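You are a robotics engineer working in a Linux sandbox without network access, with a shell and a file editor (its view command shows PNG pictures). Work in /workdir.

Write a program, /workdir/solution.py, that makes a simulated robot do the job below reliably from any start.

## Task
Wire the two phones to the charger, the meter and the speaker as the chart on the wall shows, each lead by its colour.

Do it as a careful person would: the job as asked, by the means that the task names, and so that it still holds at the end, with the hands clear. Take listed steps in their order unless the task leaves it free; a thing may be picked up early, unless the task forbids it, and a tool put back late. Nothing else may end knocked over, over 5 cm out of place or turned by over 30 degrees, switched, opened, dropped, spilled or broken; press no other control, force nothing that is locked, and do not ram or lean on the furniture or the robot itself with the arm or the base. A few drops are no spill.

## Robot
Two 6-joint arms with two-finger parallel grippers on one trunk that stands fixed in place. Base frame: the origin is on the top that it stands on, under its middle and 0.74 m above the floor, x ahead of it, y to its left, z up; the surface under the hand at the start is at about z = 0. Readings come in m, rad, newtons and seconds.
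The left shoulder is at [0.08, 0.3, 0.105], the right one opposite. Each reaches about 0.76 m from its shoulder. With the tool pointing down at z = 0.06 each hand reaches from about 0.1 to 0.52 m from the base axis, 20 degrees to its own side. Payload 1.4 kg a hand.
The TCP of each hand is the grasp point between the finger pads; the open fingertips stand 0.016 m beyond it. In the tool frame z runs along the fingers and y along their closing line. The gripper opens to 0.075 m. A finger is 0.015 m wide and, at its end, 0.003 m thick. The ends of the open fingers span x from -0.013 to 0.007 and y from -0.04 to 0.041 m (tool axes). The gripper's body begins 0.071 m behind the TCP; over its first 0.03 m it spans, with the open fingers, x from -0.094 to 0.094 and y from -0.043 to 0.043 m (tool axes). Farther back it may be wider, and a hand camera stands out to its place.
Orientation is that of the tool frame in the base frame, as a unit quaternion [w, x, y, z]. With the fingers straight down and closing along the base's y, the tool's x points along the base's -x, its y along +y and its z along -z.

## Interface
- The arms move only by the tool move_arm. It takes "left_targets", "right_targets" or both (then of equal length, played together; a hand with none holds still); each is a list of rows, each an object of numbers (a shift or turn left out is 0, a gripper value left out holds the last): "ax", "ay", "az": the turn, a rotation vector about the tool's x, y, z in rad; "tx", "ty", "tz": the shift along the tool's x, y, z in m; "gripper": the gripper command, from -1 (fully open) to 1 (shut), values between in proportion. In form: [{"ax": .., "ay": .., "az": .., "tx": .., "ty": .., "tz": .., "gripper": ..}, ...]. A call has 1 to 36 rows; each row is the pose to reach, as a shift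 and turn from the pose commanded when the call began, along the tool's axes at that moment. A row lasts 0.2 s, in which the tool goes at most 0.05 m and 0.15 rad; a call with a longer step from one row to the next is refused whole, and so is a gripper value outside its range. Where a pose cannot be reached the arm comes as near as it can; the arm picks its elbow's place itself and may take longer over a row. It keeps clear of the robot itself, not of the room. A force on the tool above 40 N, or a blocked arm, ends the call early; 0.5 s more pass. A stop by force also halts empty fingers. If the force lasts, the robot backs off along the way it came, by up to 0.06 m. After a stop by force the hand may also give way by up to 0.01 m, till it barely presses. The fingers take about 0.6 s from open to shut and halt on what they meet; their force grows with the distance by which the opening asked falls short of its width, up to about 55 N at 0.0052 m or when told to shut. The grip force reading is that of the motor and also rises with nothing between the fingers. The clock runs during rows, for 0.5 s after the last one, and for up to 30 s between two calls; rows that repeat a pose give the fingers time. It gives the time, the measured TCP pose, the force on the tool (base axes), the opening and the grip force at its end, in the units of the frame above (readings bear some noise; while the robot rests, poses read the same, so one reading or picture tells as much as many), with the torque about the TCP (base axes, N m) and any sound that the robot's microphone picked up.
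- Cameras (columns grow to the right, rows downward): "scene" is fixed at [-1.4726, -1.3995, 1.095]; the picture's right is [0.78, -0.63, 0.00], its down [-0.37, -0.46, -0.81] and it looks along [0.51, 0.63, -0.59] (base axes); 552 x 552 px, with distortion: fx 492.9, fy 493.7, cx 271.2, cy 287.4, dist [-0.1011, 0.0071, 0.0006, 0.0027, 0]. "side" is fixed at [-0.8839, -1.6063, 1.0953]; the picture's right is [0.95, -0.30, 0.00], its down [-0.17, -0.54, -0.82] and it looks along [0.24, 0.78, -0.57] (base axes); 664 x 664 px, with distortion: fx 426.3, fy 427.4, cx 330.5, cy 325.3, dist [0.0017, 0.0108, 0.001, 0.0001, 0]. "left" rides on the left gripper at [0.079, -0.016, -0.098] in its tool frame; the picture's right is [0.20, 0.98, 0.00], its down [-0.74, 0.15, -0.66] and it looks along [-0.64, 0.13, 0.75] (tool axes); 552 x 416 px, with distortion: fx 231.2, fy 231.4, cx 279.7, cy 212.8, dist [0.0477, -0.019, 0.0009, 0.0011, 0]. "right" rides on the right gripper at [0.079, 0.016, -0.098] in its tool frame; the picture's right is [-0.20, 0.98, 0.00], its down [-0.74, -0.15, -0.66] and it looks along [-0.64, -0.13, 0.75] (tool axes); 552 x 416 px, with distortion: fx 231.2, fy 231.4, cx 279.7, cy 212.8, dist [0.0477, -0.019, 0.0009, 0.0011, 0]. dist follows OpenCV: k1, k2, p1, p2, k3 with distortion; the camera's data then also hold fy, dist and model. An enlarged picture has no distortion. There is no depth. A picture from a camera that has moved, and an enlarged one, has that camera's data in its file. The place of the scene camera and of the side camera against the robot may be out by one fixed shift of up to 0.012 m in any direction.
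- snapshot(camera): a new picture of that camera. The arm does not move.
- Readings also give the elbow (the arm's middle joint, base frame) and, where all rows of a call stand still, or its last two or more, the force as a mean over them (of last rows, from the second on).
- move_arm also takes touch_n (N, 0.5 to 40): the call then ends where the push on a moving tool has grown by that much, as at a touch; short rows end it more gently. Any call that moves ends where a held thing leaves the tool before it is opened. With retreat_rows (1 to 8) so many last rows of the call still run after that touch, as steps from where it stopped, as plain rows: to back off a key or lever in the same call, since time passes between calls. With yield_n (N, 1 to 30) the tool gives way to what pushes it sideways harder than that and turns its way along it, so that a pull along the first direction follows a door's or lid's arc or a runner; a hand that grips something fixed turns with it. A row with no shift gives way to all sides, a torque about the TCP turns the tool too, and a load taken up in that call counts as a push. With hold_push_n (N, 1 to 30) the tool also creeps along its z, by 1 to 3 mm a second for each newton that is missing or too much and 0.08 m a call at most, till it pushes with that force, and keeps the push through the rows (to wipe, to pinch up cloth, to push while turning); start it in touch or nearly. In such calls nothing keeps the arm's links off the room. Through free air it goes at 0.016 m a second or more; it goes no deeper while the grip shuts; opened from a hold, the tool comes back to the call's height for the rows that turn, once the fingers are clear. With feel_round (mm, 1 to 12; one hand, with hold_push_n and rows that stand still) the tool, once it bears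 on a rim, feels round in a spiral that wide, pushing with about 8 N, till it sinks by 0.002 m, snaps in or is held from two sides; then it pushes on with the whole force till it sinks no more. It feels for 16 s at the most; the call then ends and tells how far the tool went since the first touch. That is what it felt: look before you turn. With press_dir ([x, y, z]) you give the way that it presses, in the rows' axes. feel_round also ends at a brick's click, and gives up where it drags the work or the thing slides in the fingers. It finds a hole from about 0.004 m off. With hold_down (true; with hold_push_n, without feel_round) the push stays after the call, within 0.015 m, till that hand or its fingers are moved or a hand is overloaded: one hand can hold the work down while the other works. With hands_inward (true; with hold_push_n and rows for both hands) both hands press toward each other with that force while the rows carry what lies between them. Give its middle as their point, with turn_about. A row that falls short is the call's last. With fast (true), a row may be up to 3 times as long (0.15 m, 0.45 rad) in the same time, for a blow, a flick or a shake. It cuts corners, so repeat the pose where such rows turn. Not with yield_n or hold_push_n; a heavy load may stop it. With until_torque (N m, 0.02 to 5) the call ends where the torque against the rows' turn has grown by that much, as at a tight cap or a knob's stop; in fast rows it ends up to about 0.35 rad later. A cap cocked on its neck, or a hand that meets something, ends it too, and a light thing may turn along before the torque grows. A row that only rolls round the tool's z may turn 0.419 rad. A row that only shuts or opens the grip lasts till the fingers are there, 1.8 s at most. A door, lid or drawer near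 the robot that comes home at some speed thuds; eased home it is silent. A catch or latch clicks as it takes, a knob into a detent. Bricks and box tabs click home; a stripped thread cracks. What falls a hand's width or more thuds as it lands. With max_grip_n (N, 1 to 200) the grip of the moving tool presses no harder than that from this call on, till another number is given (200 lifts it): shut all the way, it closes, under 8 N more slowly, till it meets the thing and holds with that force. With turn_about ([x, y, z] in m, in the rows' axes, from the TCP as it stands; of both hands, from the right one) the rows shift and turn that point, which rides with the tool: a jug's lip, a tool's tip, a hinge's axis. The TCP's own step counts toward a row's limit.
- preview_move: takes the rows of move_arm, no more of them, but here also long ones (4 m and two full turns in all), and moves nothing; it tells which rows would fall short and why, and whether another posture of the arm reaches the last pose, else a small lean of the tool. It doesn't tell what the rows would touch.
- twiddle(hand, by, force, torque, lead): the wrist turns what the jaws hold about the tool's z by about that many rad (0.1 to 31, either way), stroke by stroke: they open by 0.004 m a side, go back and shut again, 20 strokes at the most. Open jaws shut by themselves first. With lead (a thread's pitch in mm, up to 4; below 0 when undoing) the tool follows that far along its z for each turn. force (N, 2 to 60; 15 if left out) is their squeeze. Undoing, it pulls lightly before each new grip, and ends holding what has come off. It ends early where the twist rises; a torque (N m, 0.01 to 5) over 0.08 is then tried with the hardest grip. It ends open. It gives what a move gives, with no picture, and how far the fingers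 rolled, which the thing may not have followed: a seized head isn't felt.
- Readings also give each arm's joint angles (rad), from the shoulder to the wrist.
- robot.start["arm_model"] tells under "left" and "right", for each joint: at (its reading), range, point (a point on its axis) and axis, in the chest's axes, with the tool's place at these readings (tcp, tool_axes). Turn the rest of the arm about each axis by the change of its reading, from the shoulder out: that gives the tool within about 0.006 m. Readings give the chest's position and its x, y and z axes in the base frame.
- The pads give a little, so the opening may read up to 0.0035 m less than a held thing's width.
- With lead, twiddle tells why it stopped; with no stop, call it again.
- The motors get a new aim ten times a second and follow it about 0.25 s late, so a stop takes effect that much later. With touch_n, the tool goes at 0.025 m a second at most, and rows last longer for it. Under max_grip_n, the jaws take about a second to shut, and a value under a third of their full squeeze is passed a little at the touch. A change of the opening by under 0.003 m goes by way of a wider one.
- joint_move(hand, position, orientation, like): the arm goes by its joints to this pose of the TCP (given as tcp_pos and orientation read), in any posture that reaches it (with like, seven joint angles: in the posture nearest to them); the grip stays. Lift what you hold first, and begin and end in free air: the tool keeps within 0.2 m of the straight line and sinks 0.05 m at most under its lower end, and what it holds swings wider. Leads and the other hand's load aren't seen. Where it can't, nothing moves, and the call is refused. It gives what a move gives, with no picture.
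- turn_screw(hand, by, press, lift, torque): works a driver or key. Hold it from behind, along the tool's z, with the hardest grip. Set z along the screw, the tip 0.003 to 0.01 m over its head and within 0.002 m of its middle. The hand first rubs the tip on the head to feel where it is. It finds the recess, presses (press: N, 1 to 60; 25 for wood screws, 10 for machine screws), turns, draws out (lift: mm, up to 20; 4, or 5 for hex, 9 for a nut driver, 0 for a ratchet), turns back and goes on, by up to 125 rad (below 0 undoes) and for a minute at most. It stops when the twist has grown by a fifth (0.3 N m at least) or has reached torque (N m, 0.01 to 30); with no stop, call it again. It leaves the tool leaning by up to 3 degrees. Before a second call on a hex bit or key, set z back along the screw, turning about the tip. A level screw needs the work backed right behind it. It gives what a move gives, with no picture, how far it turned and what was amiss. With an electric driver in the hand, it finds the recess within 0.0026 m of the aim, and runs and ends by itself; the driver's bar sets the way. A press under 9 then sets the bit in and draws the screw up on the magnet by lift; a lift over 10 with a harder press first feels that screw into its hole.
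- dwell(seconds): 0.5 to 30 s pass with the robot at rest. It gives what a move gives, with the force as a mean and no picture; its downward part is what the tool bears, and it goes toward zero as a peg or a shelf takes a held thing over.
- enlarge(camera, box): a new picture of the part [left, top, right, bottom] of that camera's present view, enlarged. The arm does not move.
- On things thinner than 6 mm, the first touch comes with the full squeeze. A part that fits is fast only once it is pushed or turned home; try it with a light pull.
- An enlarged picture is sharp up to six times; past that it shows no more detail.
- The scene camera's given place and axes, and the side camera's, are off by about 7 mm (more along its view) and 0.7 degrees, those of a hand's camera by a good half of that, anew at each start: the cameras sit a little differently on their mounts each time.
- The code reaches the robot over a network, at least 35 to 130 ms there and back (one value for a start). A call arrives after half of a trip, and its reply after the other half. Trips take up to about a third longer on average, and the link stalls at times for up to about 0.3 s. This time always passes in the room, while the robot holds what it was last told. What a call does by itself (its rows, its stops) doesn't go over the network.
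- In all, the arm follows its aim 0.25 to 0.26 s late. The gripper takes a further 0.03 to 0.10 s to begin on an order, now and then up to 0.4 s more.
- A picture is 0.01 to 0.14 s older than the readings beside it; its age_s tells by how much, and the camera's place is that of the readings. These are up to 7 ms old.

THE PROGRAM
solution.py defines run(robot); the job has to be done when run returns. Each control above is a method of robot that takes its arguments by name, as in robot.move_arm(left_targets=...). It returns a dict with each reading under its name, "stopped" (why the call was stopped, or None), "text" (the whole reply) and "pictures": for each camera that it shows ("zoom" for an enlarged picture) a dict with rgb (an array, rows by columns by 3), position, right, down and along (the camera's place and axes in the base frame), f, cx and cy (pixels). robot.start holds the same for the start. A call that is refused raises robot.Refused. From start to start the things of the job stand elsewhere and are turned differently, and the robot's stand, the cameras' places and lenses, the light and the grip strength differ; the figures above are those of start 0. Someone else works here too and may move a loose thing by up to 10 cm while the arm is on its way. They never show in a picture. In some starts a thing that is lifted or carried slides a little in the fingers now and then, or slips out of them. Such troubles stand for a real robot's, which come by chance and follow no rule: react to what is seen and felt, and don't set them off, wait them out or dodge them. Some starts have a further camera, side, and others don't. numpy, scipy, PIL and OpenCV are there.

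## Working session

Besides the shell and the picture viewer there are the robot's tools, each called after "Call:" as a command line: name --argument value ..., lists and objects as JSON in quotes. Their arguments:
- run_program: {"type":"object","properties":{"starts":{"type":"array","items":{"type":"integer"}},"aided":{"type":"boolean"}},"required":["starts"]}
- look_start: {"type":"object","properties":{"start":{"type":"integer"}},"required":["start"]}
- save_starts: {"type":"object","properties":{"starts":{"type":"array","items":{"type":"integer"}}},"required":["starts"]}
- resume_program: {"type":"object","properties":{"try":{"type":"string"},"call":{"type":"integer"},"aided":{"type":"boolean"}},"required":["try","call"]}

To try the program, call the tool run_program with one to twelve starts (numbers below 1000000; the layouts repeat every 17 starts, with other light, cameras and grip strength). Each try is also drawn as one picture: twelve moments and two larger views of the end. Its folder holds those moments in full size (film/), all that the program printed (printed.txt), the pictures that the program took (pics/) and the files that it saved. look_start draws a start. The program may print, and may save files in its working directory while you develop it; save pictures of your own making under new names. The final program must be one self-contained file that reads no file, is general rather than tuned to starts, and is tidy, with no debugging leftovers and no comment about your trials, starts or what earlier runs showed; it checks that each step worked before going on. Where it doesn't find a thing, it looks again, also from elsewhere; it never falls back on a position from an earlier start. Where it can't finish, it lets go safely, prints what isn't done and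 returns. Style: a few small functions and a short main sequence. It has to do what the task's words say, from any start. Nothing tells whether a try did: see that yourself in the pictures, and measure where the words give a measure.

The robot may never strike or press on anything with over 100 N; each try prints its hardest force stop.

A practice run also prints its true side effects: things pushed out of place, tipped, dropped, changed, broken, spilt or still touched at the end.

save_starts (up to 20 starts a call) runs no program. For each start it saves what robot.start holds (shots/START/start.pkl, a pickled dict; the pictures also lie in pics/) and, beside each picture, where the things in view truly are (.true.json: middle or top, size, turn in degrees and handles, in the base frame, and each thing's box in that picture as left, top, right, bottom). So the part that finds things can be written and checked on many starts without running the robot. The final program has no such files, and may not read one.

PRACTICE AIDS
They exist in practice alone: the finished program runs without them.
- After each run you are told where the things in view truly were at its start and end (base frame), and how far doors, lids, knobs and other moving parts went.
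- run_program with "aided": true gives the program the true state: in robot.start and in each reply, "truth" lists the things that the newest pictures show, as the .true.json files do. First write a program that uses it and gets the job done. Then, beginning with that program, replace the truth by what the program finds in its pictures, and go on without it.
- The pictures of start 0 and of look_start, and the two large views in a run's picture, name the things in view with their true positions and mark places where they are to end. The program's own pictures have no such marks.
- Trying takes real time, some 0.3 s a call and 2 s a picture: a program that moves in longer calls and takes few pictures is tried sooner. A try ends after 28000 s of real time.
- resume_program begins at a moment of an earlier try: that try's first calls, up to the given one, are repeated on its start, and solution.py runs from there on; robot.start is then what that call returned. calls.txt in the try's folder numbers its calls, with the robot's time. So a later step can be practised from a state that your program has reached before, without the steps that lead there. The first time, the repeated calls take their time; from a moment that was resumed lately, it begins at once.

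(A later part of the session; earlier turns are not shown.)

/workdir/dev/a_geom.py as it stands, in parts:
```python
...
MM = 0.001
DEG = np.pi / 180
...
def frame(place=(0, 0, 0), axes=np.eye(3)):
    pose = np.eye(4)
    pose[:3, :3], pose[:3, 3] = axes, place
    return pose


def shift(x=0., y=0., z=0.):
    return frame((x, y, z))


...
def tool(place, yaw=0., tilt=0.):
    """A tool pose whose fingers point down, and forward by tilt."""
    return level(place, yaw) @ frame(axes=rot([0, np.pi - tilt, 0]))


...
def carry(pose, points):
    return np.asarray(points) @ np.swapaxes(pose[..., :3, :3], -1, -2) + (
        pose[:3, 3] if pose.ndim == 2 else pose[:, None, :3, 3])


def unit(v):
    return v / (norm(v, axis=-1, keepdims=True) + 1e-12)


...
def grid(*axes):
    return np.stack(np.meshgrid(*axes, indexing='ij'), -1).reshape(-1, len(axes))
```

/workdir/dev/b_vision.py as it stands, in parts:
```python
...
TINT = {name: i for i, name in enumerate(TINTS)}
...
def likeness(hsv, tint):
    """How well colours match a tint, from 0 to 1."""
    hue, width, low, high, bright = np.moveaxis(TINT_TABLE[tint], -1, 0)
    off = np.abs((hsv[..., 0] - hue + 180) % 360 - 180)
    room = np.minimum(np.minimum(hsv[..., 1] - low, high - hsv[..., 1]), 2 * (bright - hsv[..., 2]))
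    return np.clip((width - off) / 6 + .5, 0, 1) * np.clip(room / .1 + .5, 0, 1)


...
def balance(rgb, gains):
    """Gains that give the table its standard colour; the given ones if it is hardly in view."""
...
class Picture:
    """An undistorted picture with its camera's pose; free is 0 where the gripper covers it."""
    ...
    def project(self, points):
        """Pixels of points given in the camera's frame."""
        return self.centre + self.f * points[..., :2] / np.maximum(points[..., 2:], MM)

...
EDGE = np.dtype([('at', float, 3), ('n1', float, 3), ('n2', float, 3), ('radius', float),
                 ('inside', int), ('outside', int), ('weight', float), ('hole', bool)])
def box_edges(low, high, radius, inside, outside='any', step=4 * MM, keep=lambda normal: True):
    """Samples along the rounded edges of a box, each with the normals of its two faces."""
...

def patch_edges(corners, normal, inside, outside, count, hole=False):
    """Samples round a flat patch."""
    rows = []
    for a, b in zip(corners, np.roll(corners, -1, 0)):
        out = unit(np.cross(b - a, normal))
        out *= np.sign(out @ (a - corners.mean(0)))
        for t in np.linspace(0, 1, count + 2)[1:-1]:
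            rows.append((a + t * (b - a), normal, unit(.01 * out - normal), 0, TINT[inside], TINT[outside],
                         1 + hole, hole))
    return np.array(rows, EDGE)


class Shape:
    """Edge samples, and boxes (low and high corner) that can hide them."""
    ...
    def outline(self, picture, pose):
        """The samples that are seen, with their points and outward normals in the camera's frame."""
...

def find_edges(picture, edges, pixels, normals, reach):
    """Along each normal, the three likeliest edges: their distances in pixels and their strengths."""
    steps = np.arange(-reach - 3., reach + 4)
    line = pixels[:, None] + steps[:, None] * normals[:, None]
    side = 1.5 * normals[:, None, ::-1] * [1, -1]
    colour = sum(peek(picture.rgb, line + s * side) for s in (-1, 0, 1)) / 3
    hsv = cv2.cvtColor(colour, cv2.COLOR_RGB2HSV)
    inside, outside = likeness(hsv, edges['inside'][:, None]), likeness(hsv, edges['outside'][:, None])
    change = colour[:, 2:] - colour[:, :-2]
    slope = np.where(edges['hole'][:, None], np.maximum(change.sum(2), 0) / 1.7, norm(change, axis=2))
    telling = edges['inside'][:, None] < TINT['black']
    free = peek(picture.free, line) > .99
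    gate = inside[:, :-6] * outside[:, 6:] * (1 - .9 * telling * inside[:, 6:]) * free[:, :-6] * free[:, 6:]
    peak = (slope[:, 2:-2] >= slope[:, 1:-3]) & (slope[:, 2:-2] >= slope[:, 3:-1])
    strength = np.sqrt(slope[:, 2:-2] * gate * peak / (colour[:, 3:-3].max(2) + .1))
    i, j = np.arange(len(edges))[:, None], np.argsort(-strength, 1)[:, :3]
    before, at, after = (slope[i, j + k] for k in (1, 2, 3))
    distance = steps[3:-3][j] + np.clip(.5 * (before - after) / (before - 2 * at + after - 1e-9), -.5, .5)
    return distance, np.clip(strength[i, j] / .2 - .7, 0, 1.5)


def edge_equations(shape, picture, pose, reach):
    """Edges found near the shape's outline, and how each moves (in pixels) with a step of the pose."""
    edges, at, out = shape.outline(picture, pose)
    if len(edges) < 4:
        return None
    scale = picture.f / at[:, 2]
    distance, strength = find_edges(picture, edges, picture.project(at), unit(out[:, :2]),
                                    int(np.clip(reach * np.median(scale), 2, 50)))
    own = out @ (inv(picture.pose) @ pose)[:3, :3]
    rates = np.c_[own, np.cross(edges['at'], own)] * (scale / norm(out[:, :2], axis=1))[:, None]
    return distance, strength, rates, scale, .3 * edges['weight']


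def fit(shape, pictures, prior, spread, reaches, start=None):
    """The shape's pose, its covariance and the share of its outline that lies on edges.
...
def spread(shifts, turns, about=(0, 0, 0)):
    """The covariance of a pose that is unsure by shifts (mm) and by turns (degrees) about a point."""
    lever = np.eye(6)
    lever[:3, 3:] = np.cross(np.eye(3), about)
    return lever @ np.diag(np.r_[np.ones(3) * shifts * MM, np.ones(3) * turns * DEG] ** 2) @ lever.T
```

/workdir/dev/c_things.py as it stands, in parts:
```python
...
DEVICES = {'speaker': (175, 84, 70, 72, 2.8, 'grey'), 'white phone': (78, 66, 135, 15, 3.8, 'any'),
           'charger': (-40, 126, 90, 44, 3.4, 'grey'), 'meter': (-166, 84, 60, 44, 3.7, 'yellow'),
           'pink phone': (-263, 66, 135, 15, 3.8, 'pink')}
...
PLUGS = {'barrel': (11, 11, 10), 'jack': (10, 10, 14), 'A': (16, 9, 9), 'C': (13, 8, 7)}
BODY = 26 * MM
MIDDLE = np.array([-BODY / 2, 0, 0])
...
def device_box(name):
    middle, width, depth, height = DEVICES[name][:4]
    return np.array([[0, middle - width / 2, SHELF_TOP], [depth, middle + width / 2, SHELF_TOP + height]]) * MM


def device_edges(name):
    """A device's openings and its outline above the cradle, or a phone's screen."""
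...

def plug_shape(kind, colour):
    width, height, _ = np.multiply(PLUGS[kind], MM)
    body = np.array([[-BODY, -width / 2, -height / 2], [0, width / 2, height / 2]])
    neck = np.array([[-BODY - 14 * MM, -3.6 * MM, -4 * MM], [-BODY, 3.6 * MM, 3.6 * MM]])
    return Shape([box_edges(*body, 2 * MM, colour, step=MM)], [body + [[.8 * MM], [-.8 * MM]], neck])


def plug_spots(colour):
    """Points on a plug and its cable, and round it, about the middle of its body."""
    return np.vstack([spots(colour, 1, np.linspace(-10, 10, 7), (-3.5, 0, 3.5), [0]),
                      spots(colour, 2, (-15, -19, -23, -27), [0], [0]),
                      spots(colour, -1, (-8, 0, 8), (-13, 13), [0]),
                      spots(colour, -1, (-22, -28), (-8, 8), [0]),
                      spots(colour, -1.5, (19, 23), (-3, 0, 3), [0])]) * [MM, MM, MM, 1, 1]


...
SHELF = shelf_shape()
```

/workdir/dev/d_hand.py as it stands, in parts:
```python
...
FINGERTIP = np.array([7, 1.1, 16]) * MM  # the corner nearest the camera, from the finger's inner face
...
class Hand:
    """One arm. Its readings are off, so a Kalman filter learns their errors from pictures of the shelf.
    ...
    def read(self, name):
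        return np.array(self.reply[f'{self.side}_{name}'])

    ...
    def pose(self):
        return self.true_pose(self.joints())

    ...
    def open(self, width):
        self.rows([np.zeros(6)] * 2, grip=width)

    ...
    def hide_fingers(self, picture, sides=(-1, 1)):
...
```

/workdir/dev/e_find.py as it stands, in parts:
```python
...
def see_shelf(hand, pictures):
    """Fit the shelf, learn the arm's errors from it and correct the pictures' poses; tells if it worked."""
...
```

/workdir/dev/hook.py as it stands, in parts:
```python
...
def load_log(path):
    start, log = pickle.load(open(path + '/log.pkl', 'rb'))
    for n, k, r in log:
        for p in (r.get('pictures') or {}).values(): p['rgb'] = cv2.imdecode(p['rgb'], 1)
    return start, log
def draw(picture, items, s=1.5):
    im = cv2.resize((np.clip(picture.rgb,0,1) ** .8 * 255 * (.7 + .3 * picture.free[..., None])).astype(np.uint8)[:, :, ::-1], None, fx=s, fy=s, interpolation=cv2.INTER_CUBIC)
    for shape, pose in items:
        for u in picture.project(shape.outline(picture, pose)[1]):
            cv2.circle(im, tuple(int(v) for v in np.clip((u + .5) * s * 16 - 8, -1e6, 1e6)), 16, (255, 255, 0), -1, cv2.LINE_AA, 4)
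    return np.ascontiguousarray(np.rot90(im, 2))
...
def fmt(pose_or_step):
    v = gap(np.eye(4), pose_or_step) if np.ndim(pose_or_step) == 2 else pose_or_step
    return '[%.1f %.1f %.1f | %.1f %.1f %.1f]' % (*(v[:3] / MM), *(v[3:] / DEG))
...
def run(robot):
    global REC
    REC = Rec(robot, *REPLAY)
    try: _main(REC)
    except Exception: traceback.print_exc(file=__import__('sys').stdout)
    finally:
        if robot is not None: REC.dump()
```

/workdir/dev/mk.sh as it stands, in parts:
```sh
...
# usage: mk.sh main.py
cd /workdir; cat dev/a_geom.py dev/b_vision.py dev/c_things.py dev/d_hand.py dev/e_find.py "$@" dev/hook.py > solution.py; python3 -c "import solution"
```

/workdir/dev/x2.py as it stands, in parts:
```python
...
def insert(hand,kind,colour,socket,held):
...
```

View /workdir/tmp/a.png

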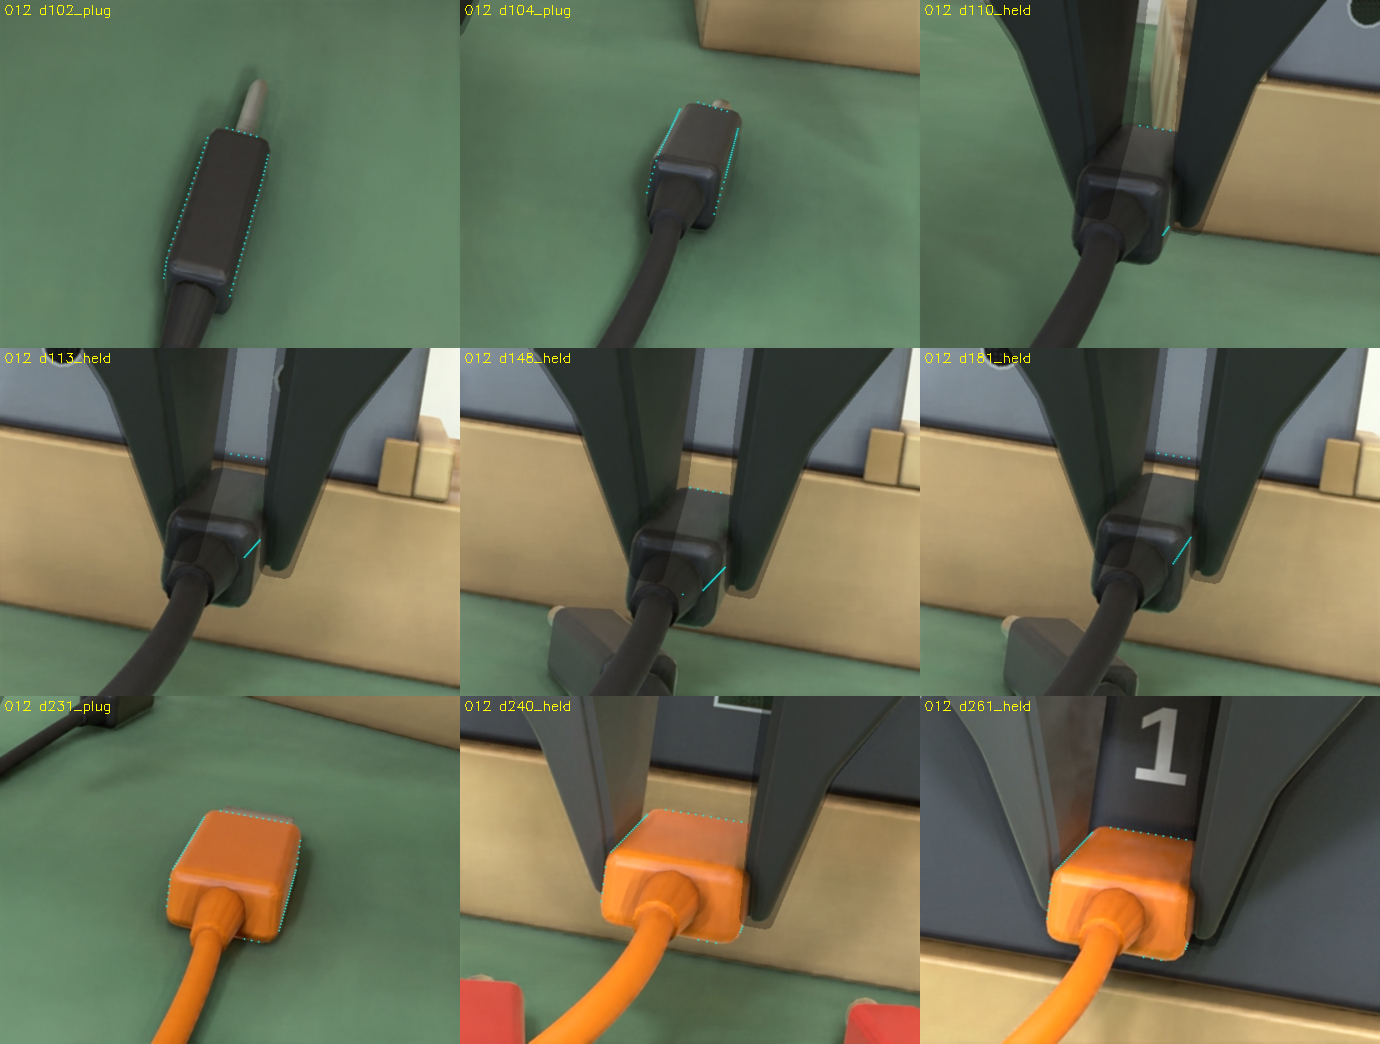

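```bash
cd /workdir && cp -r dev dev_old1 && python3 - <<'E'
import re
p='dev/b_vision.py'; s=open(p).read()
s=s.replace('''def patch_edges(''','''def corner_edges(low, high, radius, inside):
    """Samples on the rounded corners of a box."""
    rows = []
    for *signs, axis, angle in grid((-1, 1), (-1, 1), (-1, 1), range(3), (30, 60)):
        pole, side = (np.roll(v, axis) * signs for v in ([1, 0, 0], [0, np.cos(angle * DEG), np.sin(angle * DEG)]))
        at = np.where(np.greater(signs, 0), high - radius, low + radius)
        rows.append((at, pole, side, radius, TINT[inside], TINT['any'], 1, False))
    return np.array(rows, EDGE)


def patch_edges(''')
s=s.replace('''def find_edges(picture, edges, pixels, normals, reach):
    """Along each normal, the three likeliest edges: their distances in pixels and their strengths."""
    steps = np.arange(-reach - 3., reach + 4)
''','''def find_edges(picture, edges, pixels, normals, reach, blur):
    """Along each normal, the three likeliest edges: their distances in pixels and their strengths."""
    steps = np.arange(-reach - 3., reach + 4) * blur
''')
s=s.replace("side = 1.5 * normals","side = 1.5 * blur * normals")
s=s.replace("distance = steps[3:-3][j] + np.clip(","distance = steps[3:-3][j] + blur * np.clip(")
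s=s.replace('''    distance, strength = find_edges(picture, edges, picture.project(at), unit(out[:, :2]),
                                    int(np.clip(reach * np.median(scale), 2, 50)))
''','''    blur = max(1., .17 * MM * np.median(scale))
    distance, strength = find_edges(picture, edges, picture.project(at), unit(out[:, :2]),
                                    int(np.clip(reach * np.median(scale) / blur, 2, 50)), blur)
''')
open(p,'w').write(s)
p='dev/c_things.py'; s=open(p).read()
a=s.index('def plug_shape'); b=s.index('def plug_spots')
s=s[:a]+'''def plug_box(size):
    return np.array([[-BODY, -size[0] / 2 * MM, -size[1] / 2 * MM], [0, size[0] / 2 * MM, size[1] / 2 * MM]])


def plug_shape(size, colour):
    body, neck = plug_box(size), np.array([[-9, -2.9, -2.9], [0, 2.9, 2.9]]) * MM - [BODY, 0, 0]
    edges = [box_edges(*body, 2 * MM, colour, step=MM), corner_edges(*body, 2 * MM, colour)]
    return Shape(edges, [body + [[.8 * MM], [-.8 * MM]], neck])


'''+s[b:]
open(p,'w').write(s)
E
cat > tmp/h1.py <<'E'
import sys; sys.path.insert(0,'/workdir')
src=''.join(open('/workdir/dev/'+f).read() for f in ('a_geom.py','b_vision.py','c_things.py','d_hand.py','e_find.py'))+'\nREPLAY=()\ndef run(r):pass\n'+open('/workdir/dev/hook.py').read()
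exec(src)
start,log=load_log('runs/012_start0')
class R: pass
r=R(); r.start=start
h=Hand(r,'left')
for i,(n,k,rep) in enumerate(log[:6]): print(i,n,list(k))
print(open('runs/012_start0/printed.txt').read()[:600])
print(h.limits, h.zero)
E
python3 tmp/h1.py
```

```text
0 move_arm ['right_targets']
1 move_arm ['left_targets']
2 enlarge ['camera', 'box']
3 move_arm ['left_targets']
4 enlarge ['camera', 'box']
5 move_arm ['left_targets']
[3] left eye [ 80.26 -16.13 -95.66]
[5] True [99.7 4.3 -17.8 | -2.1 -0.6 -1.1] [473.19   1.66   0.45]
[7] True [1.2 -1.3 2.0 | -0.0 -0.3 0.0] [475.47   1.08   0.59]
[9] True [-0.6 1.3 -0.2 | 0.1 -0.1 -0.4] [473.7   -0.1    0.58]
[11] True [3.6 -0.3 -0.4 | 0.2 0.1 0.4] [470.86  -0.48   0.43]
[13] True [-1.0 0.3 0.5 | 0.1 0.5 -0.3] [471.35  -0.34   0.55]
[15] True [1.1 0.4 1.4 | 0.1 -0.1 0.0] [471.56   0.46   0.58]
[33] quick read sd [0.5  0.39 0.62] true sd [0.54 0.5  0.62] mean [-5.64 68.47 39.64 -5.16 67.87 39.86]
[[ 0.79 -0.62 -0.21 -0.12  0.47  0.3   0.17 -0.78]
 [-0.08 -0.57  0.05 -0.11  0
[[-2.58  3.02]
 [-1.54  2.06]
 [ 0.03  3.05]
 [-1.54  1.54]
 [ 0.03  3.11]
 [-2.06  2.06]] [0.01 0.45 1.36 1.37 1.57 0.01]
```

```bash
cd /workdir && cat > tmp/lib.py <<'E'
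import sys,os; os.chdir('/workdir')
FILES=[f for f in ('a_geom.py','b_vision.py','c_things.py','d_hand.py','e_find.py','f_handle.py','g_job.py') if os.path.exists('dev/'+f)]
src='def run(r):pass\n'+''.join(open('dev/'+f).read() for f in FILES)+'\nREPLAY=()\n'+open('dev/hook.py').read()
open('tmp/_all.py','w').write(src)
exec(compile(src,'tmp/_all.py','exec'))
class Fake:
    def __init__(s,start): s.start=start
def montage(ims,cols,cell=460,out='tmp/a.png'):
    ims=[cv2.resize(i,(cell,int(cell*i.shape[0]/i.shape[1])),interpolation=cv2.INTER_AREA) for i in ims]
    h=max(i.shape[0] for i in ims); r=np.zeros((h*-(-len(ims)//cols),cell*cols,3),np.uint8)
    for k,i in enumerate(ims): r[k//cols*h:k//cols*h+i.shape[0],k%cols*cell:k%cols*cell+cell]=i
    cv2.imwrite(out,r)
E
cat > tmp/h1.py <<'E'
exec(open('/workdir/tmp/lib.py').read())
start,log=load_log('runs/012_start0')
h=Hand(Fake(start),'left'); h.eye[:3,3]=np.array([80.26,-16.13,-95.66])*MM
def grasp_pose(kind,tilt=40*DEG,back=18*MM):
    return shift(-back,0,(-PLUGS[kind][1]/2+.7)*MM)@tool((0,0,0),0,tilt)@frame(-FINGERTIP*[1,0,1])
ims=[]
for n,kind,colour in ((110,'jack','black'),(113,'jack','black'),(148,'jack','black'),(181,'jack','black'),(219,'jack','black'),(144,'jack','black'),(240,'A','orange'),(261,'A','orange'),(319,'A','orange')):
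    h.reply=[r for k,_,r in log[:n] if k=='move_arm'][-1]; shot=log[n-1][2]['pictures']['zoom']
    T=h.pose(); pic=Picture(shot,T@h.eye,balance(shot['rgb'],h.gains))
    h.hide_fingers(pic,[-1] if colour!='black' else [-1,1])
    shape=plug_shape(PLUGS[kind],colour); prior=T@inv(grasp_pose(kind))@shift(.001,.0007,-.0007)
    p,C,q=fit(shape,[pic],prior,spread((1.5,.5,1.5),(1,4,.7),MIDDLE),(3,2,1,1))
    print(n,fmt(grasp_pose(kind)@inv(T)@p),q,len(shape.outline(pic,p)[0]),fmt(np.sqrt(np.diag(C))))
    ims.append(draw(pic,[(shape,p)]))
montage(ims,3)
E
python3 tmp/h1.py
```

```text
110 [0.7 0.9 -2.1 | -0.1 1.8 -0.1] 0.8636363636363636 22 [1.2 0.3 0.2 | 0.9 0.5 0.6]
113 [0.9 1.1 -0.1 | -0.0 2.3 -0.1] 0.7142857142857143 14 [1.4 0.3 0.3 | 0.9 0.5 0.7]
148 [-0.1 1.4 -1.9 | 0.0 3.6 -0.1] 0.6296296296296297 23 [1.2 0.3 0.2 | 0.8 0.4 0.7]
181 [-0.1 1.4 -2.0 | 0.1 4.0 -0.1] 0.5185185185185185 22 [1.3 0.3 0.2 | 0.8 0.4 0.7]
219 [1.0 1.1 -2.0 | 0.3 4.5 -0.1] 0.55 25 [1.3 0.3 0.2 | 0.9 0.6 0.6]
144 [0.2 0.9 -1.9 | -0.1 1.1 -0.2] 0.6363636363636364 23 [1.3 0.3 0.3 | 0.9 0.6 0.6]
240 [2.0 0.9 -1.1 | 0.2 -0.5 0.2] 0.967741935483871 62 [0.6 0.1 0.2 | 0.4 0.2 0.2]
261 [1.5 0.8 -1.0 | 0.2 -0.4 0.3] 1.0 62 [0.6 0.1 0.2 | 0.4 0.2 0.2]
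319 [1.6 0.8 -1.0 | 0.4 -0.5 0.3] 1.0 62 [0.6 0.1 0.2 | 0.4 0.2 0.2]
```

View /workdir/tmp/a.png

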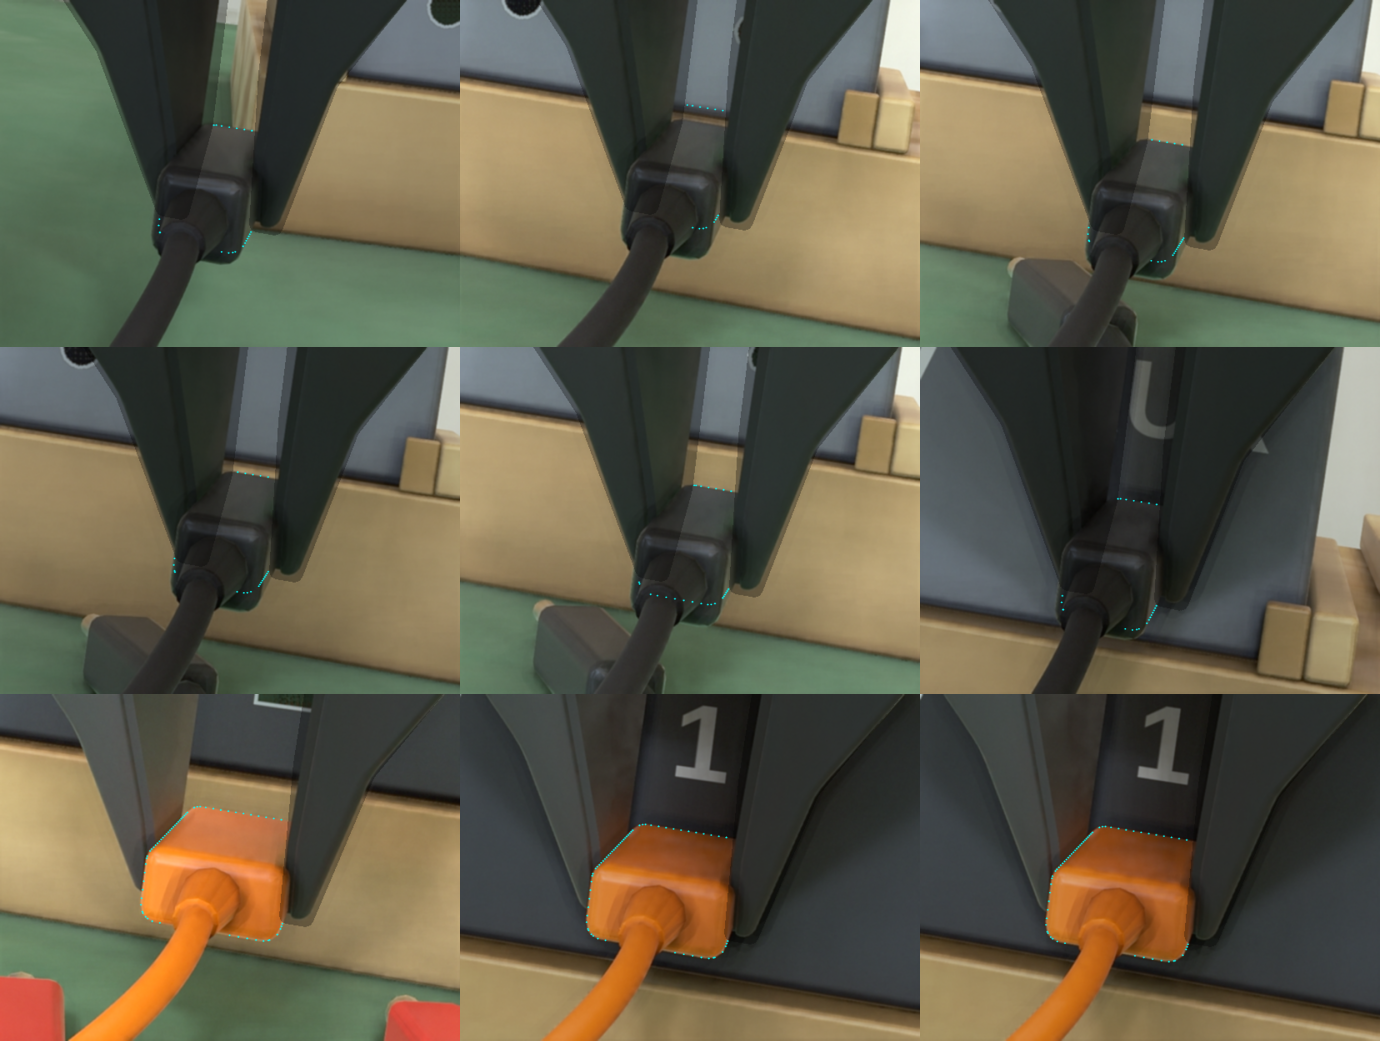

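```bash
cd /workdir && cat > tmp/h2.py <<'E'
exec(open('/workdir/tmp/lib.py').read())
start,log=load_log('runs/012_start0')
h=Hand(Fake(start),'left'); h.eye[:3,3]=np.array([80.26,-16.13,-95.66])*MM
def grasp_pose(kind,tilt=40*DEG,back=18*MM):
    return shift(-back,0,(-PLUGS[kind][1]/2+.7)*MM)@tool((0,0,0),0,tilt)@frame(-FINGERTIP*[1,0,1])
ims=[]
for n,kind,colour in ((110,'jack','black'),(181,'jack','black')):
    h.reply=[r for k,_,r in log[:n] if k=='move_arm'][-1]; shot=log[n-1][2]['pictures']['zoom']
    T=h.pose(); pic=Picture(shot,T@h.eye,balance(shot['rgb'],h.gains))
    h.hide_fingers(pic,[-1] if colour!='black' else [-1,1])
    shape=plug_shape(PLUGS[kind],colour); prior=T@inv(grasp_pose(kind))@shift(.001,.0007,-.002)
    d,s,rates,scale,w=edge_equations(shape,pic,prior,.003); e=shape.outline(pic,prior)[0]
    print(pic.rgb.shape, scale.mean()*MM)
    for a,b,c in zip(e['at'],d,s): print(a*1000,b/scale.mean()*1000,c)
    im=draw(pic,[(shape,prior)],2); ims.append(im[250:850,250:850])
    like=likeness(pic.hsv,TINT['black']); ims.append(np.rot90(cv2.resize((like*255).astype(np.uint8),None,fx=2,fy=2),2)[250:850,250:850,None].repeat(3,2))
montage(ims,2,600)
E
python3 tmp/h2.py
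```

```text
(417, 552, 3) 10.206336008633784
[-23.5  -3.   -3. ] [-0.52 -2.81 -1.88] [1.5  1.28 0.81]
[-22.5  -3.   -3. ] [-0.56 -2.01 -2.73] [1.5  0.88 0.  ]
[-21.5  -3.   -3. ] [-0.85 -0.43 -3.05] [1.5  1.34 1.28]
[-20.5  -3.   -3. ] [-0.96 -2.43 -0.42] [1.5  1.43 1.32]
[-19.5  -3.   -3. ] [-1.07 -2.48 -3.04] [1.5 1.5 1.3]
[-18.5  -3.   -3. ] [-1.18 -2.57 -2.11] [1.5  1.5  0.54]
[-17.5  -3.   -3. ] [-1.27 -2.63 -2.11] [1.5  1.5  0.72]
[-24.   -2.5  -3. ] [-0.24 -0.46 -2.63] [0.79 0.79 0.24]
[-2.  -1.5  3. ] [ 0.   -2.65 -1.32] [1.5  0.83 0.76]
[-2.  -0.5  3. ] [ 0.   -1.05 -1.56] [1.5  0.27 0.22]
[-2.   0.5  3. ] [ 0.01 -0.75 -1.73] [1.5  0.28 0.17]
[-2.   1.5  3. ] [-0.15  0.18 -1.91] [1.07 0.98 0.24]
[-2.   2.5  3. ] [-0.08  0.3  -2.99] [1.5  0.91 0.33]
[-24.    3.   -2.5] [ 0.97 -0.02 -1.23] [1.5  1.5  1.09]
[-24.  -3.  -3.] [-0.4  -2.81 -1.61] [1.5  1.35 0.91]
[-24.  -3.  -3.] [ 0.15 -2.84 -1.41] [1.5  0.98 0.83]
[-24.  -3.  -3.] [ 0.54 -0.65 -1.29] [1.5 1.  0.7]
[-24.  -3.  -3.] [ 0.25 -1.38 -2.87] [1.5  0.84 0.83]
[-24.   3.  -3.] [ 1.17 -0.47 -2.62] [1.5  0.81 0.58]
[-24.   3.  -3.] [ 1.2  -0.4  -2.61] [1.5 0.8 0.6]
[-24.   3.  -3.] [ 0.99  0.16 -0.53] [1.5  1.5  0.59]
[-2.  3.  3.] [-0.1   0.3  -0.76] [1.5  1.15 0.4 ]
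[-2.  3.  3.] [-0.05 -0.76 -1.15] [1.5  0.35 0.27]
(417, 552, 3) 10.21816087294502
[-23.5  -3.   -3. ] [-0.67 -1.9  -2.81] [1.5  0.95 0.62]
[-22.5  -3.   -3. ] [-0.84 -2.07 -1.83] [1.5  0.92 0.8 ]
[-21.5  -3.   -3. ] [-0.93 -2.28 -2.81] [1.5  1.12 0.58]
[-20.5  -3.   -3. ] [-1.04 -2.55 -2.82] [1.5 1.5 0. ]
[-19.5  -3.   -3. ] [-1.15 -2.61 -2.9 ] [1.5 1.5 0. ]
[-18.5  -3.   -3. ] [-1.24 -2.68 -2.73] [1.5 1.5 0. ]
[-17.5  -3.   -3. ] [-1.35 -2.72 -2.1 ] [1.5  1.5  0.39]
[-24.   -2.5  -3. ] [-0.9  -0.37 -2.47] [0.24 0.2  0.19]
[-2.  -1.5  3. ] [-0.05 -0.83 -1.74] [1.5  0.34 0.06]
[-2.  -0.5  3. ] [-0.03  2.35 -2.09] [1.5  1.5  0.07]
[-2.   0.5  3. ] [-0.03  2.31 -2.81] [1.5  1.5  0.08]
[-2.   1.5  3. ] [-0.01  2.31 -2.75] [1.5  1.5  0.22]
[-2.   2.5  3. ] [-0.02  2.33 -1.5 ] [1.5  1.5  0.29]
[-24.    3.   -2.5] [ 1.05  0.1  -0.36] [1.5 1.5 1.5]
[-24.  -3.  -3.] [-0.5  -1.76 -2.81] [1.5  1.07 0.61]
[-24.  -3.  -3.] [ 0.01 -2.96 -1.6 ] [1.5  1.17 0.83]
[-24.  -3.  -3.] [-1.28 -1.55 -0.63] [0.58 0.55 0.52]
[-24.  -3.  -3.] [-3.    0.17 -1.61] [1.11 1.08 0.72]
[-24.   3.  -3.] [ 1.24 -0.45 -1.93] [1.5  1.37 0.62]
[-24.   3.  -3.] [ 1.26 -0.38 -1.93] [1.5  1.5  0.63]
[-24.   3.  -3.] [ 1.06 -0.02 -1.93] [1.5  1.5  0.64]
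[-2.  3.  3.] [ 0.    2.35 -1.57] [1.5  1.5  0.29]
[-2.  3.  3.] [ 0.09 -1.59 -2.45] [1.5  0.24 0.  ]
```

View /workdir/tmp/a.png

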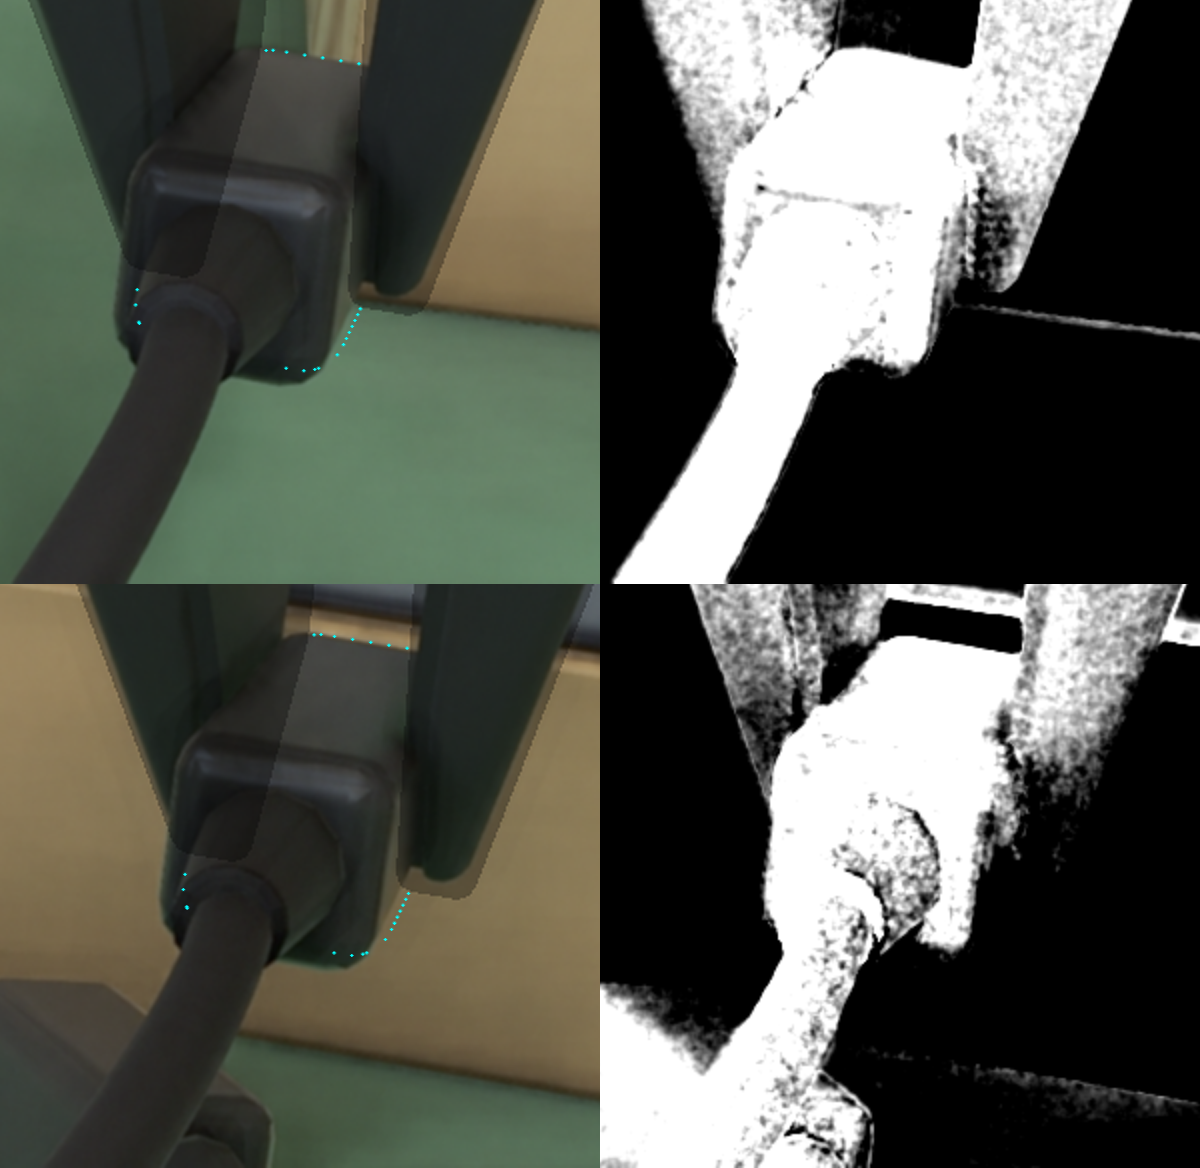

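```bash
cd /workdir && python3 - <<'E'
p='dev/b_vision.py'; s=open(p).read()
s=s.replace('''    slope = np.where(edges['hole'][:, None], np.maximum(change.sum(2), 0) / 1.7, norm(change, axis=2))
    telling = edges['inside'][:, None] < TINT['black']
''','''    dark, telling = edges['hole'][:, None], edges['inside'][:, None] < TINT['black']
    slope = np.where(dark, np.maximum(change.sum(2), 0) / 1.7, norm(change, axis=2))
''')
s=s.replace('''    strength = np.sqrt(slope[:, 2:-2] * gate * peak / (colour[:, 3:-3].max(2) + .1))
''','''    strength = np.sqrt(slope[:, 2:-2] * gate * peak / (colour[:, 3:-3].max(2) + .1))
    strength *= np.where(dark, np.sqrt(strength / (strength.max(1, keepdims=True) + 1e-9)), 1)
''')
open(p,'w').write(s)
p='dev/c_things.py'; s=open(p).read()
s=s.replace('''    edges = [box_edges(*body, 2 * MM, colour, step=MM), corner_edges(*body, 2 * MM, colour)]
    return Shape(edges,''','''    edges = np.r_[box_edges(*body, 2 * MM, colour, step=MM), corner_edges(*body, 2 * MM, colour)]
    if colour == 'black':  # its glossy rim mirrors the colour behind it, so only darkness tells
        edges['inside'], edges['hole'] = TINT['any'], True
    return Shape([edges],''')
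open(p,'w').write(s)
E
python3 tmp/h1.py
```

```text
110 [-0.9 1.1 -1.5 | 0.0 -1.8 -0.4] 0.875 24 [1.1 0.2 0.3 | 0.9 0.5 0.6]
113 [-1.1 1.1 -1.5 | -0.0 -1.4 -0.4] 0.9583333333333334 25 [1.1 0.2 0.3 | 0.9 0.5 0.6]
148 [-1.0 1.1 -1.5 | 0.1 -1.2 -0.5] 0.875 24 [1.1 0.2 0.3 | 0.9 0.5 0.6]
181 [-1.0 1.1 -1.5 | 0.0 -1.4 -0.5] 0.9166666666666666 24 [1.1 0.2 0.3 | 0.9 0.5 0.6]
219 [-0.8 1.2 -1.4 | 0.1 -1.8 -0.5] 0.88 24 [1.1 0.3 0.3 | 0.9 0.5 0.6]
144 [-0.4 1.4 0.4 | 0.3 -6.7 -0.1] 0.6956521739130435 23 [1.1 0.3 0.4 | 0.9 0.5 0.7]
240 [2.0 0.9 -1.1 | 0.2 -0.5 0.2] 0.967741935483871 62 [0.6 0.1 0.2 | 0.4 0.2 0.2]
261 [1.5 0.8 -1.0 | 0.2 -0.4 0.3] 1.0 62 [0.6 0.1 0.2 | 0.4 0.2 0.2]
319 [1.6 0.8 -1.0 | 0.4 -0.5 0.3] 1.0 62 [0.6 0.1 0.2 | 0.4 0.2 0.2]
```

View /workdir/tmp/a.png

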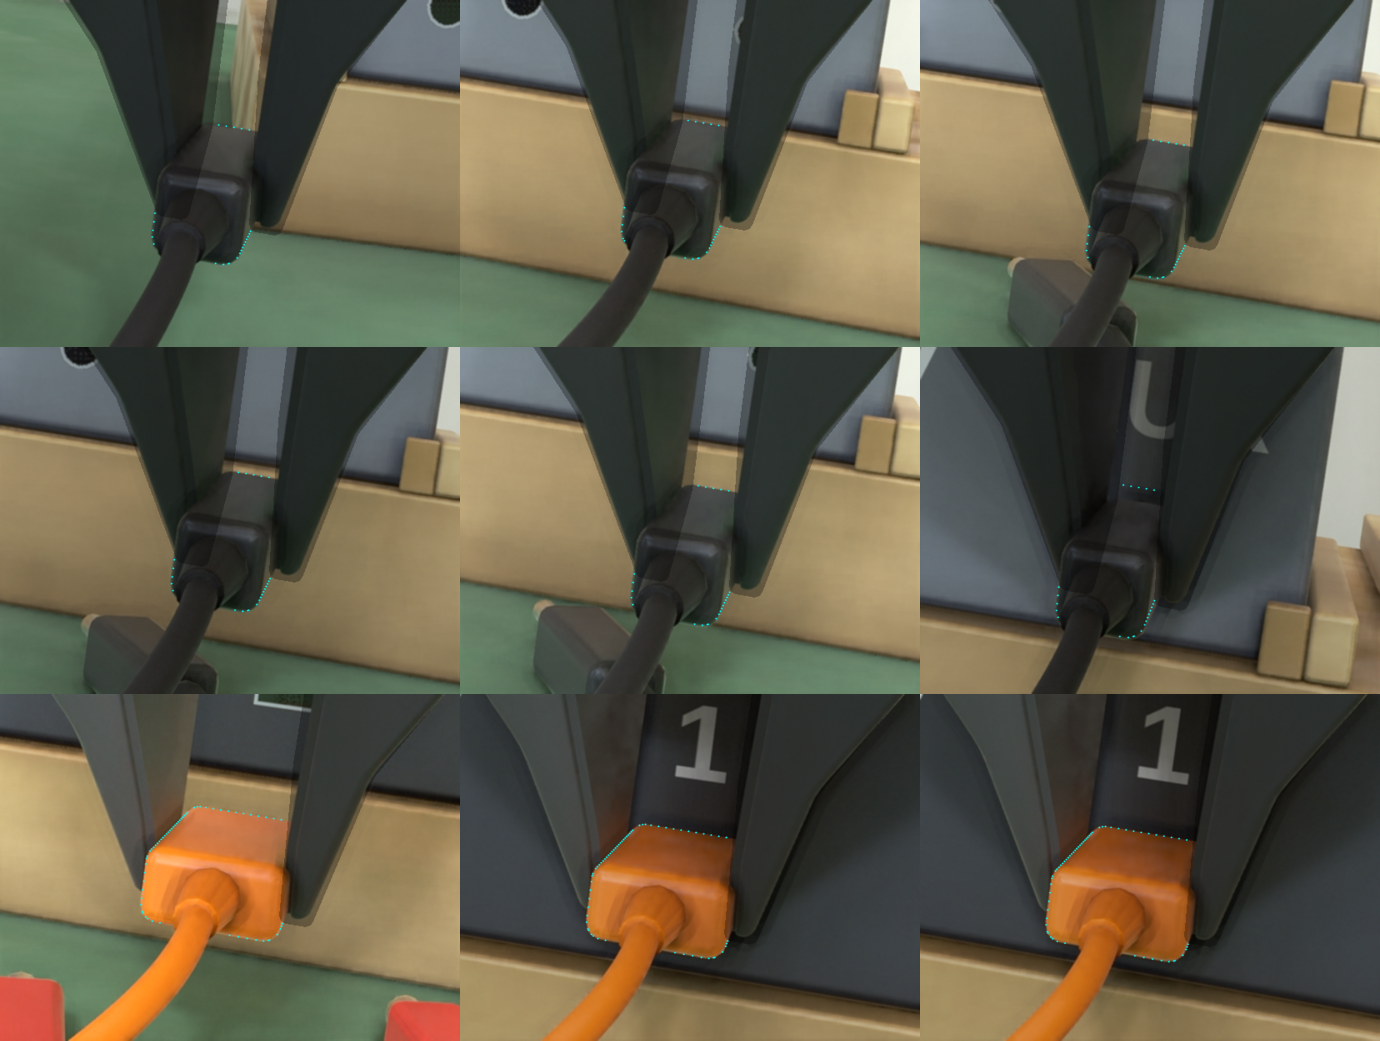

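```bash
cd /workdir && cat > tmp/h3.py <<'E'
exec(open('/workdir/tmp/lib.py').read())
start,log=load_log('runs/012_start0')
h=Hand(Fake(start),'left'); h.eye[:3,3]=np.array([80.26,-16.13,-95.66])*MM
h.errors[18:]=[.47,0,0]; h.doubt[18:,18:]=np.eye(3)*.01**2
ims=[]
last=None
for n,(k,a,r) in enumerate(log):
    if k=='move_arm' and 'left_targets' in a: h.reply=r
    if k=='enlarge' and n>3 and a['box'][2]-a['box'][0]>250 and (n<16 or n in range(110,145) or n in range(205,216) or n in range(242,262) or n>316):
        shot=r['pictures']['zoom']; pic=h.hide_fingers(Picture(shot,h.pose()@h.eye,balance(shot['rgb'],h.gains)))
        ok=see_shelf(h,[pic]); o=[]
        for name in DEVICES:
            sh=Shape(device_edges(name),SHELF.solids); m=len(sh.outline(pic,np.eye(4))[0])
            if m<15: continue
            c=device_box(name).mean(0)
            p,C,q=fit(sh,[pic],np.eye(4),spread((3,1,.2),(.2,.2,1),c),(4,2,1,1))
            o.append('%s %d %.2f %.1f %.1f'%(name[:5],m,q,*((carry(p,c)-c)[:2]*1000)))
        print(n+1,ok,' | '.join(o))
        if n+1 in (115,141,209): ims.append(draw(pic,[(SHELF,np.eye(4))]))
montage(ims,2,700)
E
python3 tmp/h3.py
```

```text
5 True speak 75 0.99 -0.1 0.1 | white 84 0.99 -0.3 0.0 | charg 105 0.96 -0.6 0.2 | meter 62 0.68 -0.9 1.0
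7 True speak 55 0.98 -0.1 0.2 | white 84 1.00 -0.0 0.1 | charg 116 0.99 0.1 -0.2 | meter 65 0.75 -0.1 0.1
9 True speak 90 0.97 0.3 0.2 | white 75 0.95 0.1 0.0 | charg 18 0.89 -0.2 -0.0
11 True speak 58 0.97 0.7 0.3 | white 64 0.98 0.0 0.1 | charg 88 0.85 0.4 -0.4 | meter 65 0.69 -0.2 0.0 | pink  39 0.79 0.1 0.0
13 True speak 90 0.97 -0.2 0.1 | white 38 0.89 0.2 -0.1 | charg 85 0.96 0.1 -0.2
15 True speak 52 0.96 0.3 0.4 | white 65 0.94 -0.0 0.1 | charg 115 0.98 0.1 -0.1 | meter 22 0.59 0.1 -0.0
117 True speak 44 0.64 0.2 0.1 | white 80 0.79 0.2 0.0
119 True speak 46 0.71 0.5 0.4 | white 80 0.79 0.3 -0.0
121 True speak 42 0.78 -0.8 -0.6 | white 80 0.78 0.4 0.1
123 True speak 43 0.70 -0.6 -0.5 | white 80 0.76 0.4 0.1
125 True speak 43 0.70 0.0 -0.1 | white 80 0.79 -0.0 0.0
127 True speak 46 0.73 0.1 -0.1 | white 80 0.80 0.0 0.0
129 True speak 46 0.73 0.1 -0.0 | white 80 0.81 0.1 -0.0
131 True speak 44 0.71 0.4 0.1 | white 80 0.79 0.3 -0.1
133 True speak 46 0.67 0.4 0.1 | white 80 0.80 0.2 -0.0
135 True speak 46 0.65 0.3 -0.0 | white 80 0.79 0.2 -0.0
137 True speak 46 0.67 0.3 -0.0 | white 80 0.79 0.2 -0.0
139 True speak 46 0.67 0.3 0.0 | white 80 0.78 0.2 -0.0
141 True speak 46 0.70 0.3 0.0 | white 80 0.75 0.2 -0.0
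143 True speak 46 0.65 0.4 0.1 | white 80 0.79 0.2 0.0
207 True speak 46 0.68 0.4 0.2 | white 80 0.82 0.2 -0.1
209 True speak 48 0.65 0.4 0.2 | white 80 0.82 0.2 -0.1
211 True speak 49 0.61 0.3 0.1 | white 78 0.79 0.2 -0.0
244 True white 31 1.00 0.1 -0.0 | charg 93 0.75 -0.2 0.1
246 True white 31 0.97 0.2 -0.0 | charg 93 0.69 -0.1 0.1
248 True white 30 1.00 0.2 0.0 | charg 95 0.73 -0.1 0.1
250 True white 33 0.88 0.1 -0.0 | charg 95 0.72 -0.1 0.1
252 True white 33 0.91 0.1 0.0 | charg 96 0.73 0.3 0.1
254 True white 33 0.97 0.4 0.1 | charg 96 0.73 0.3 0.1
256 True white 33 1.00 0.3 0.1 | charg 97 0.75 0.3 0.1
258 True white 33 1.00 0.2 0.1 | charg 97 0.71 0.3 0.1
260 True white 30 1.00 0.2 0.0 | charg 97 0.73 0.2 0.1
318 True white 33 0.97 0.4 0.1 | charg 98 0.73 0.2 0.2
327 True white 32 1.00 0.2 0.0 | charg 93 0.72 -0.9 0.4
```

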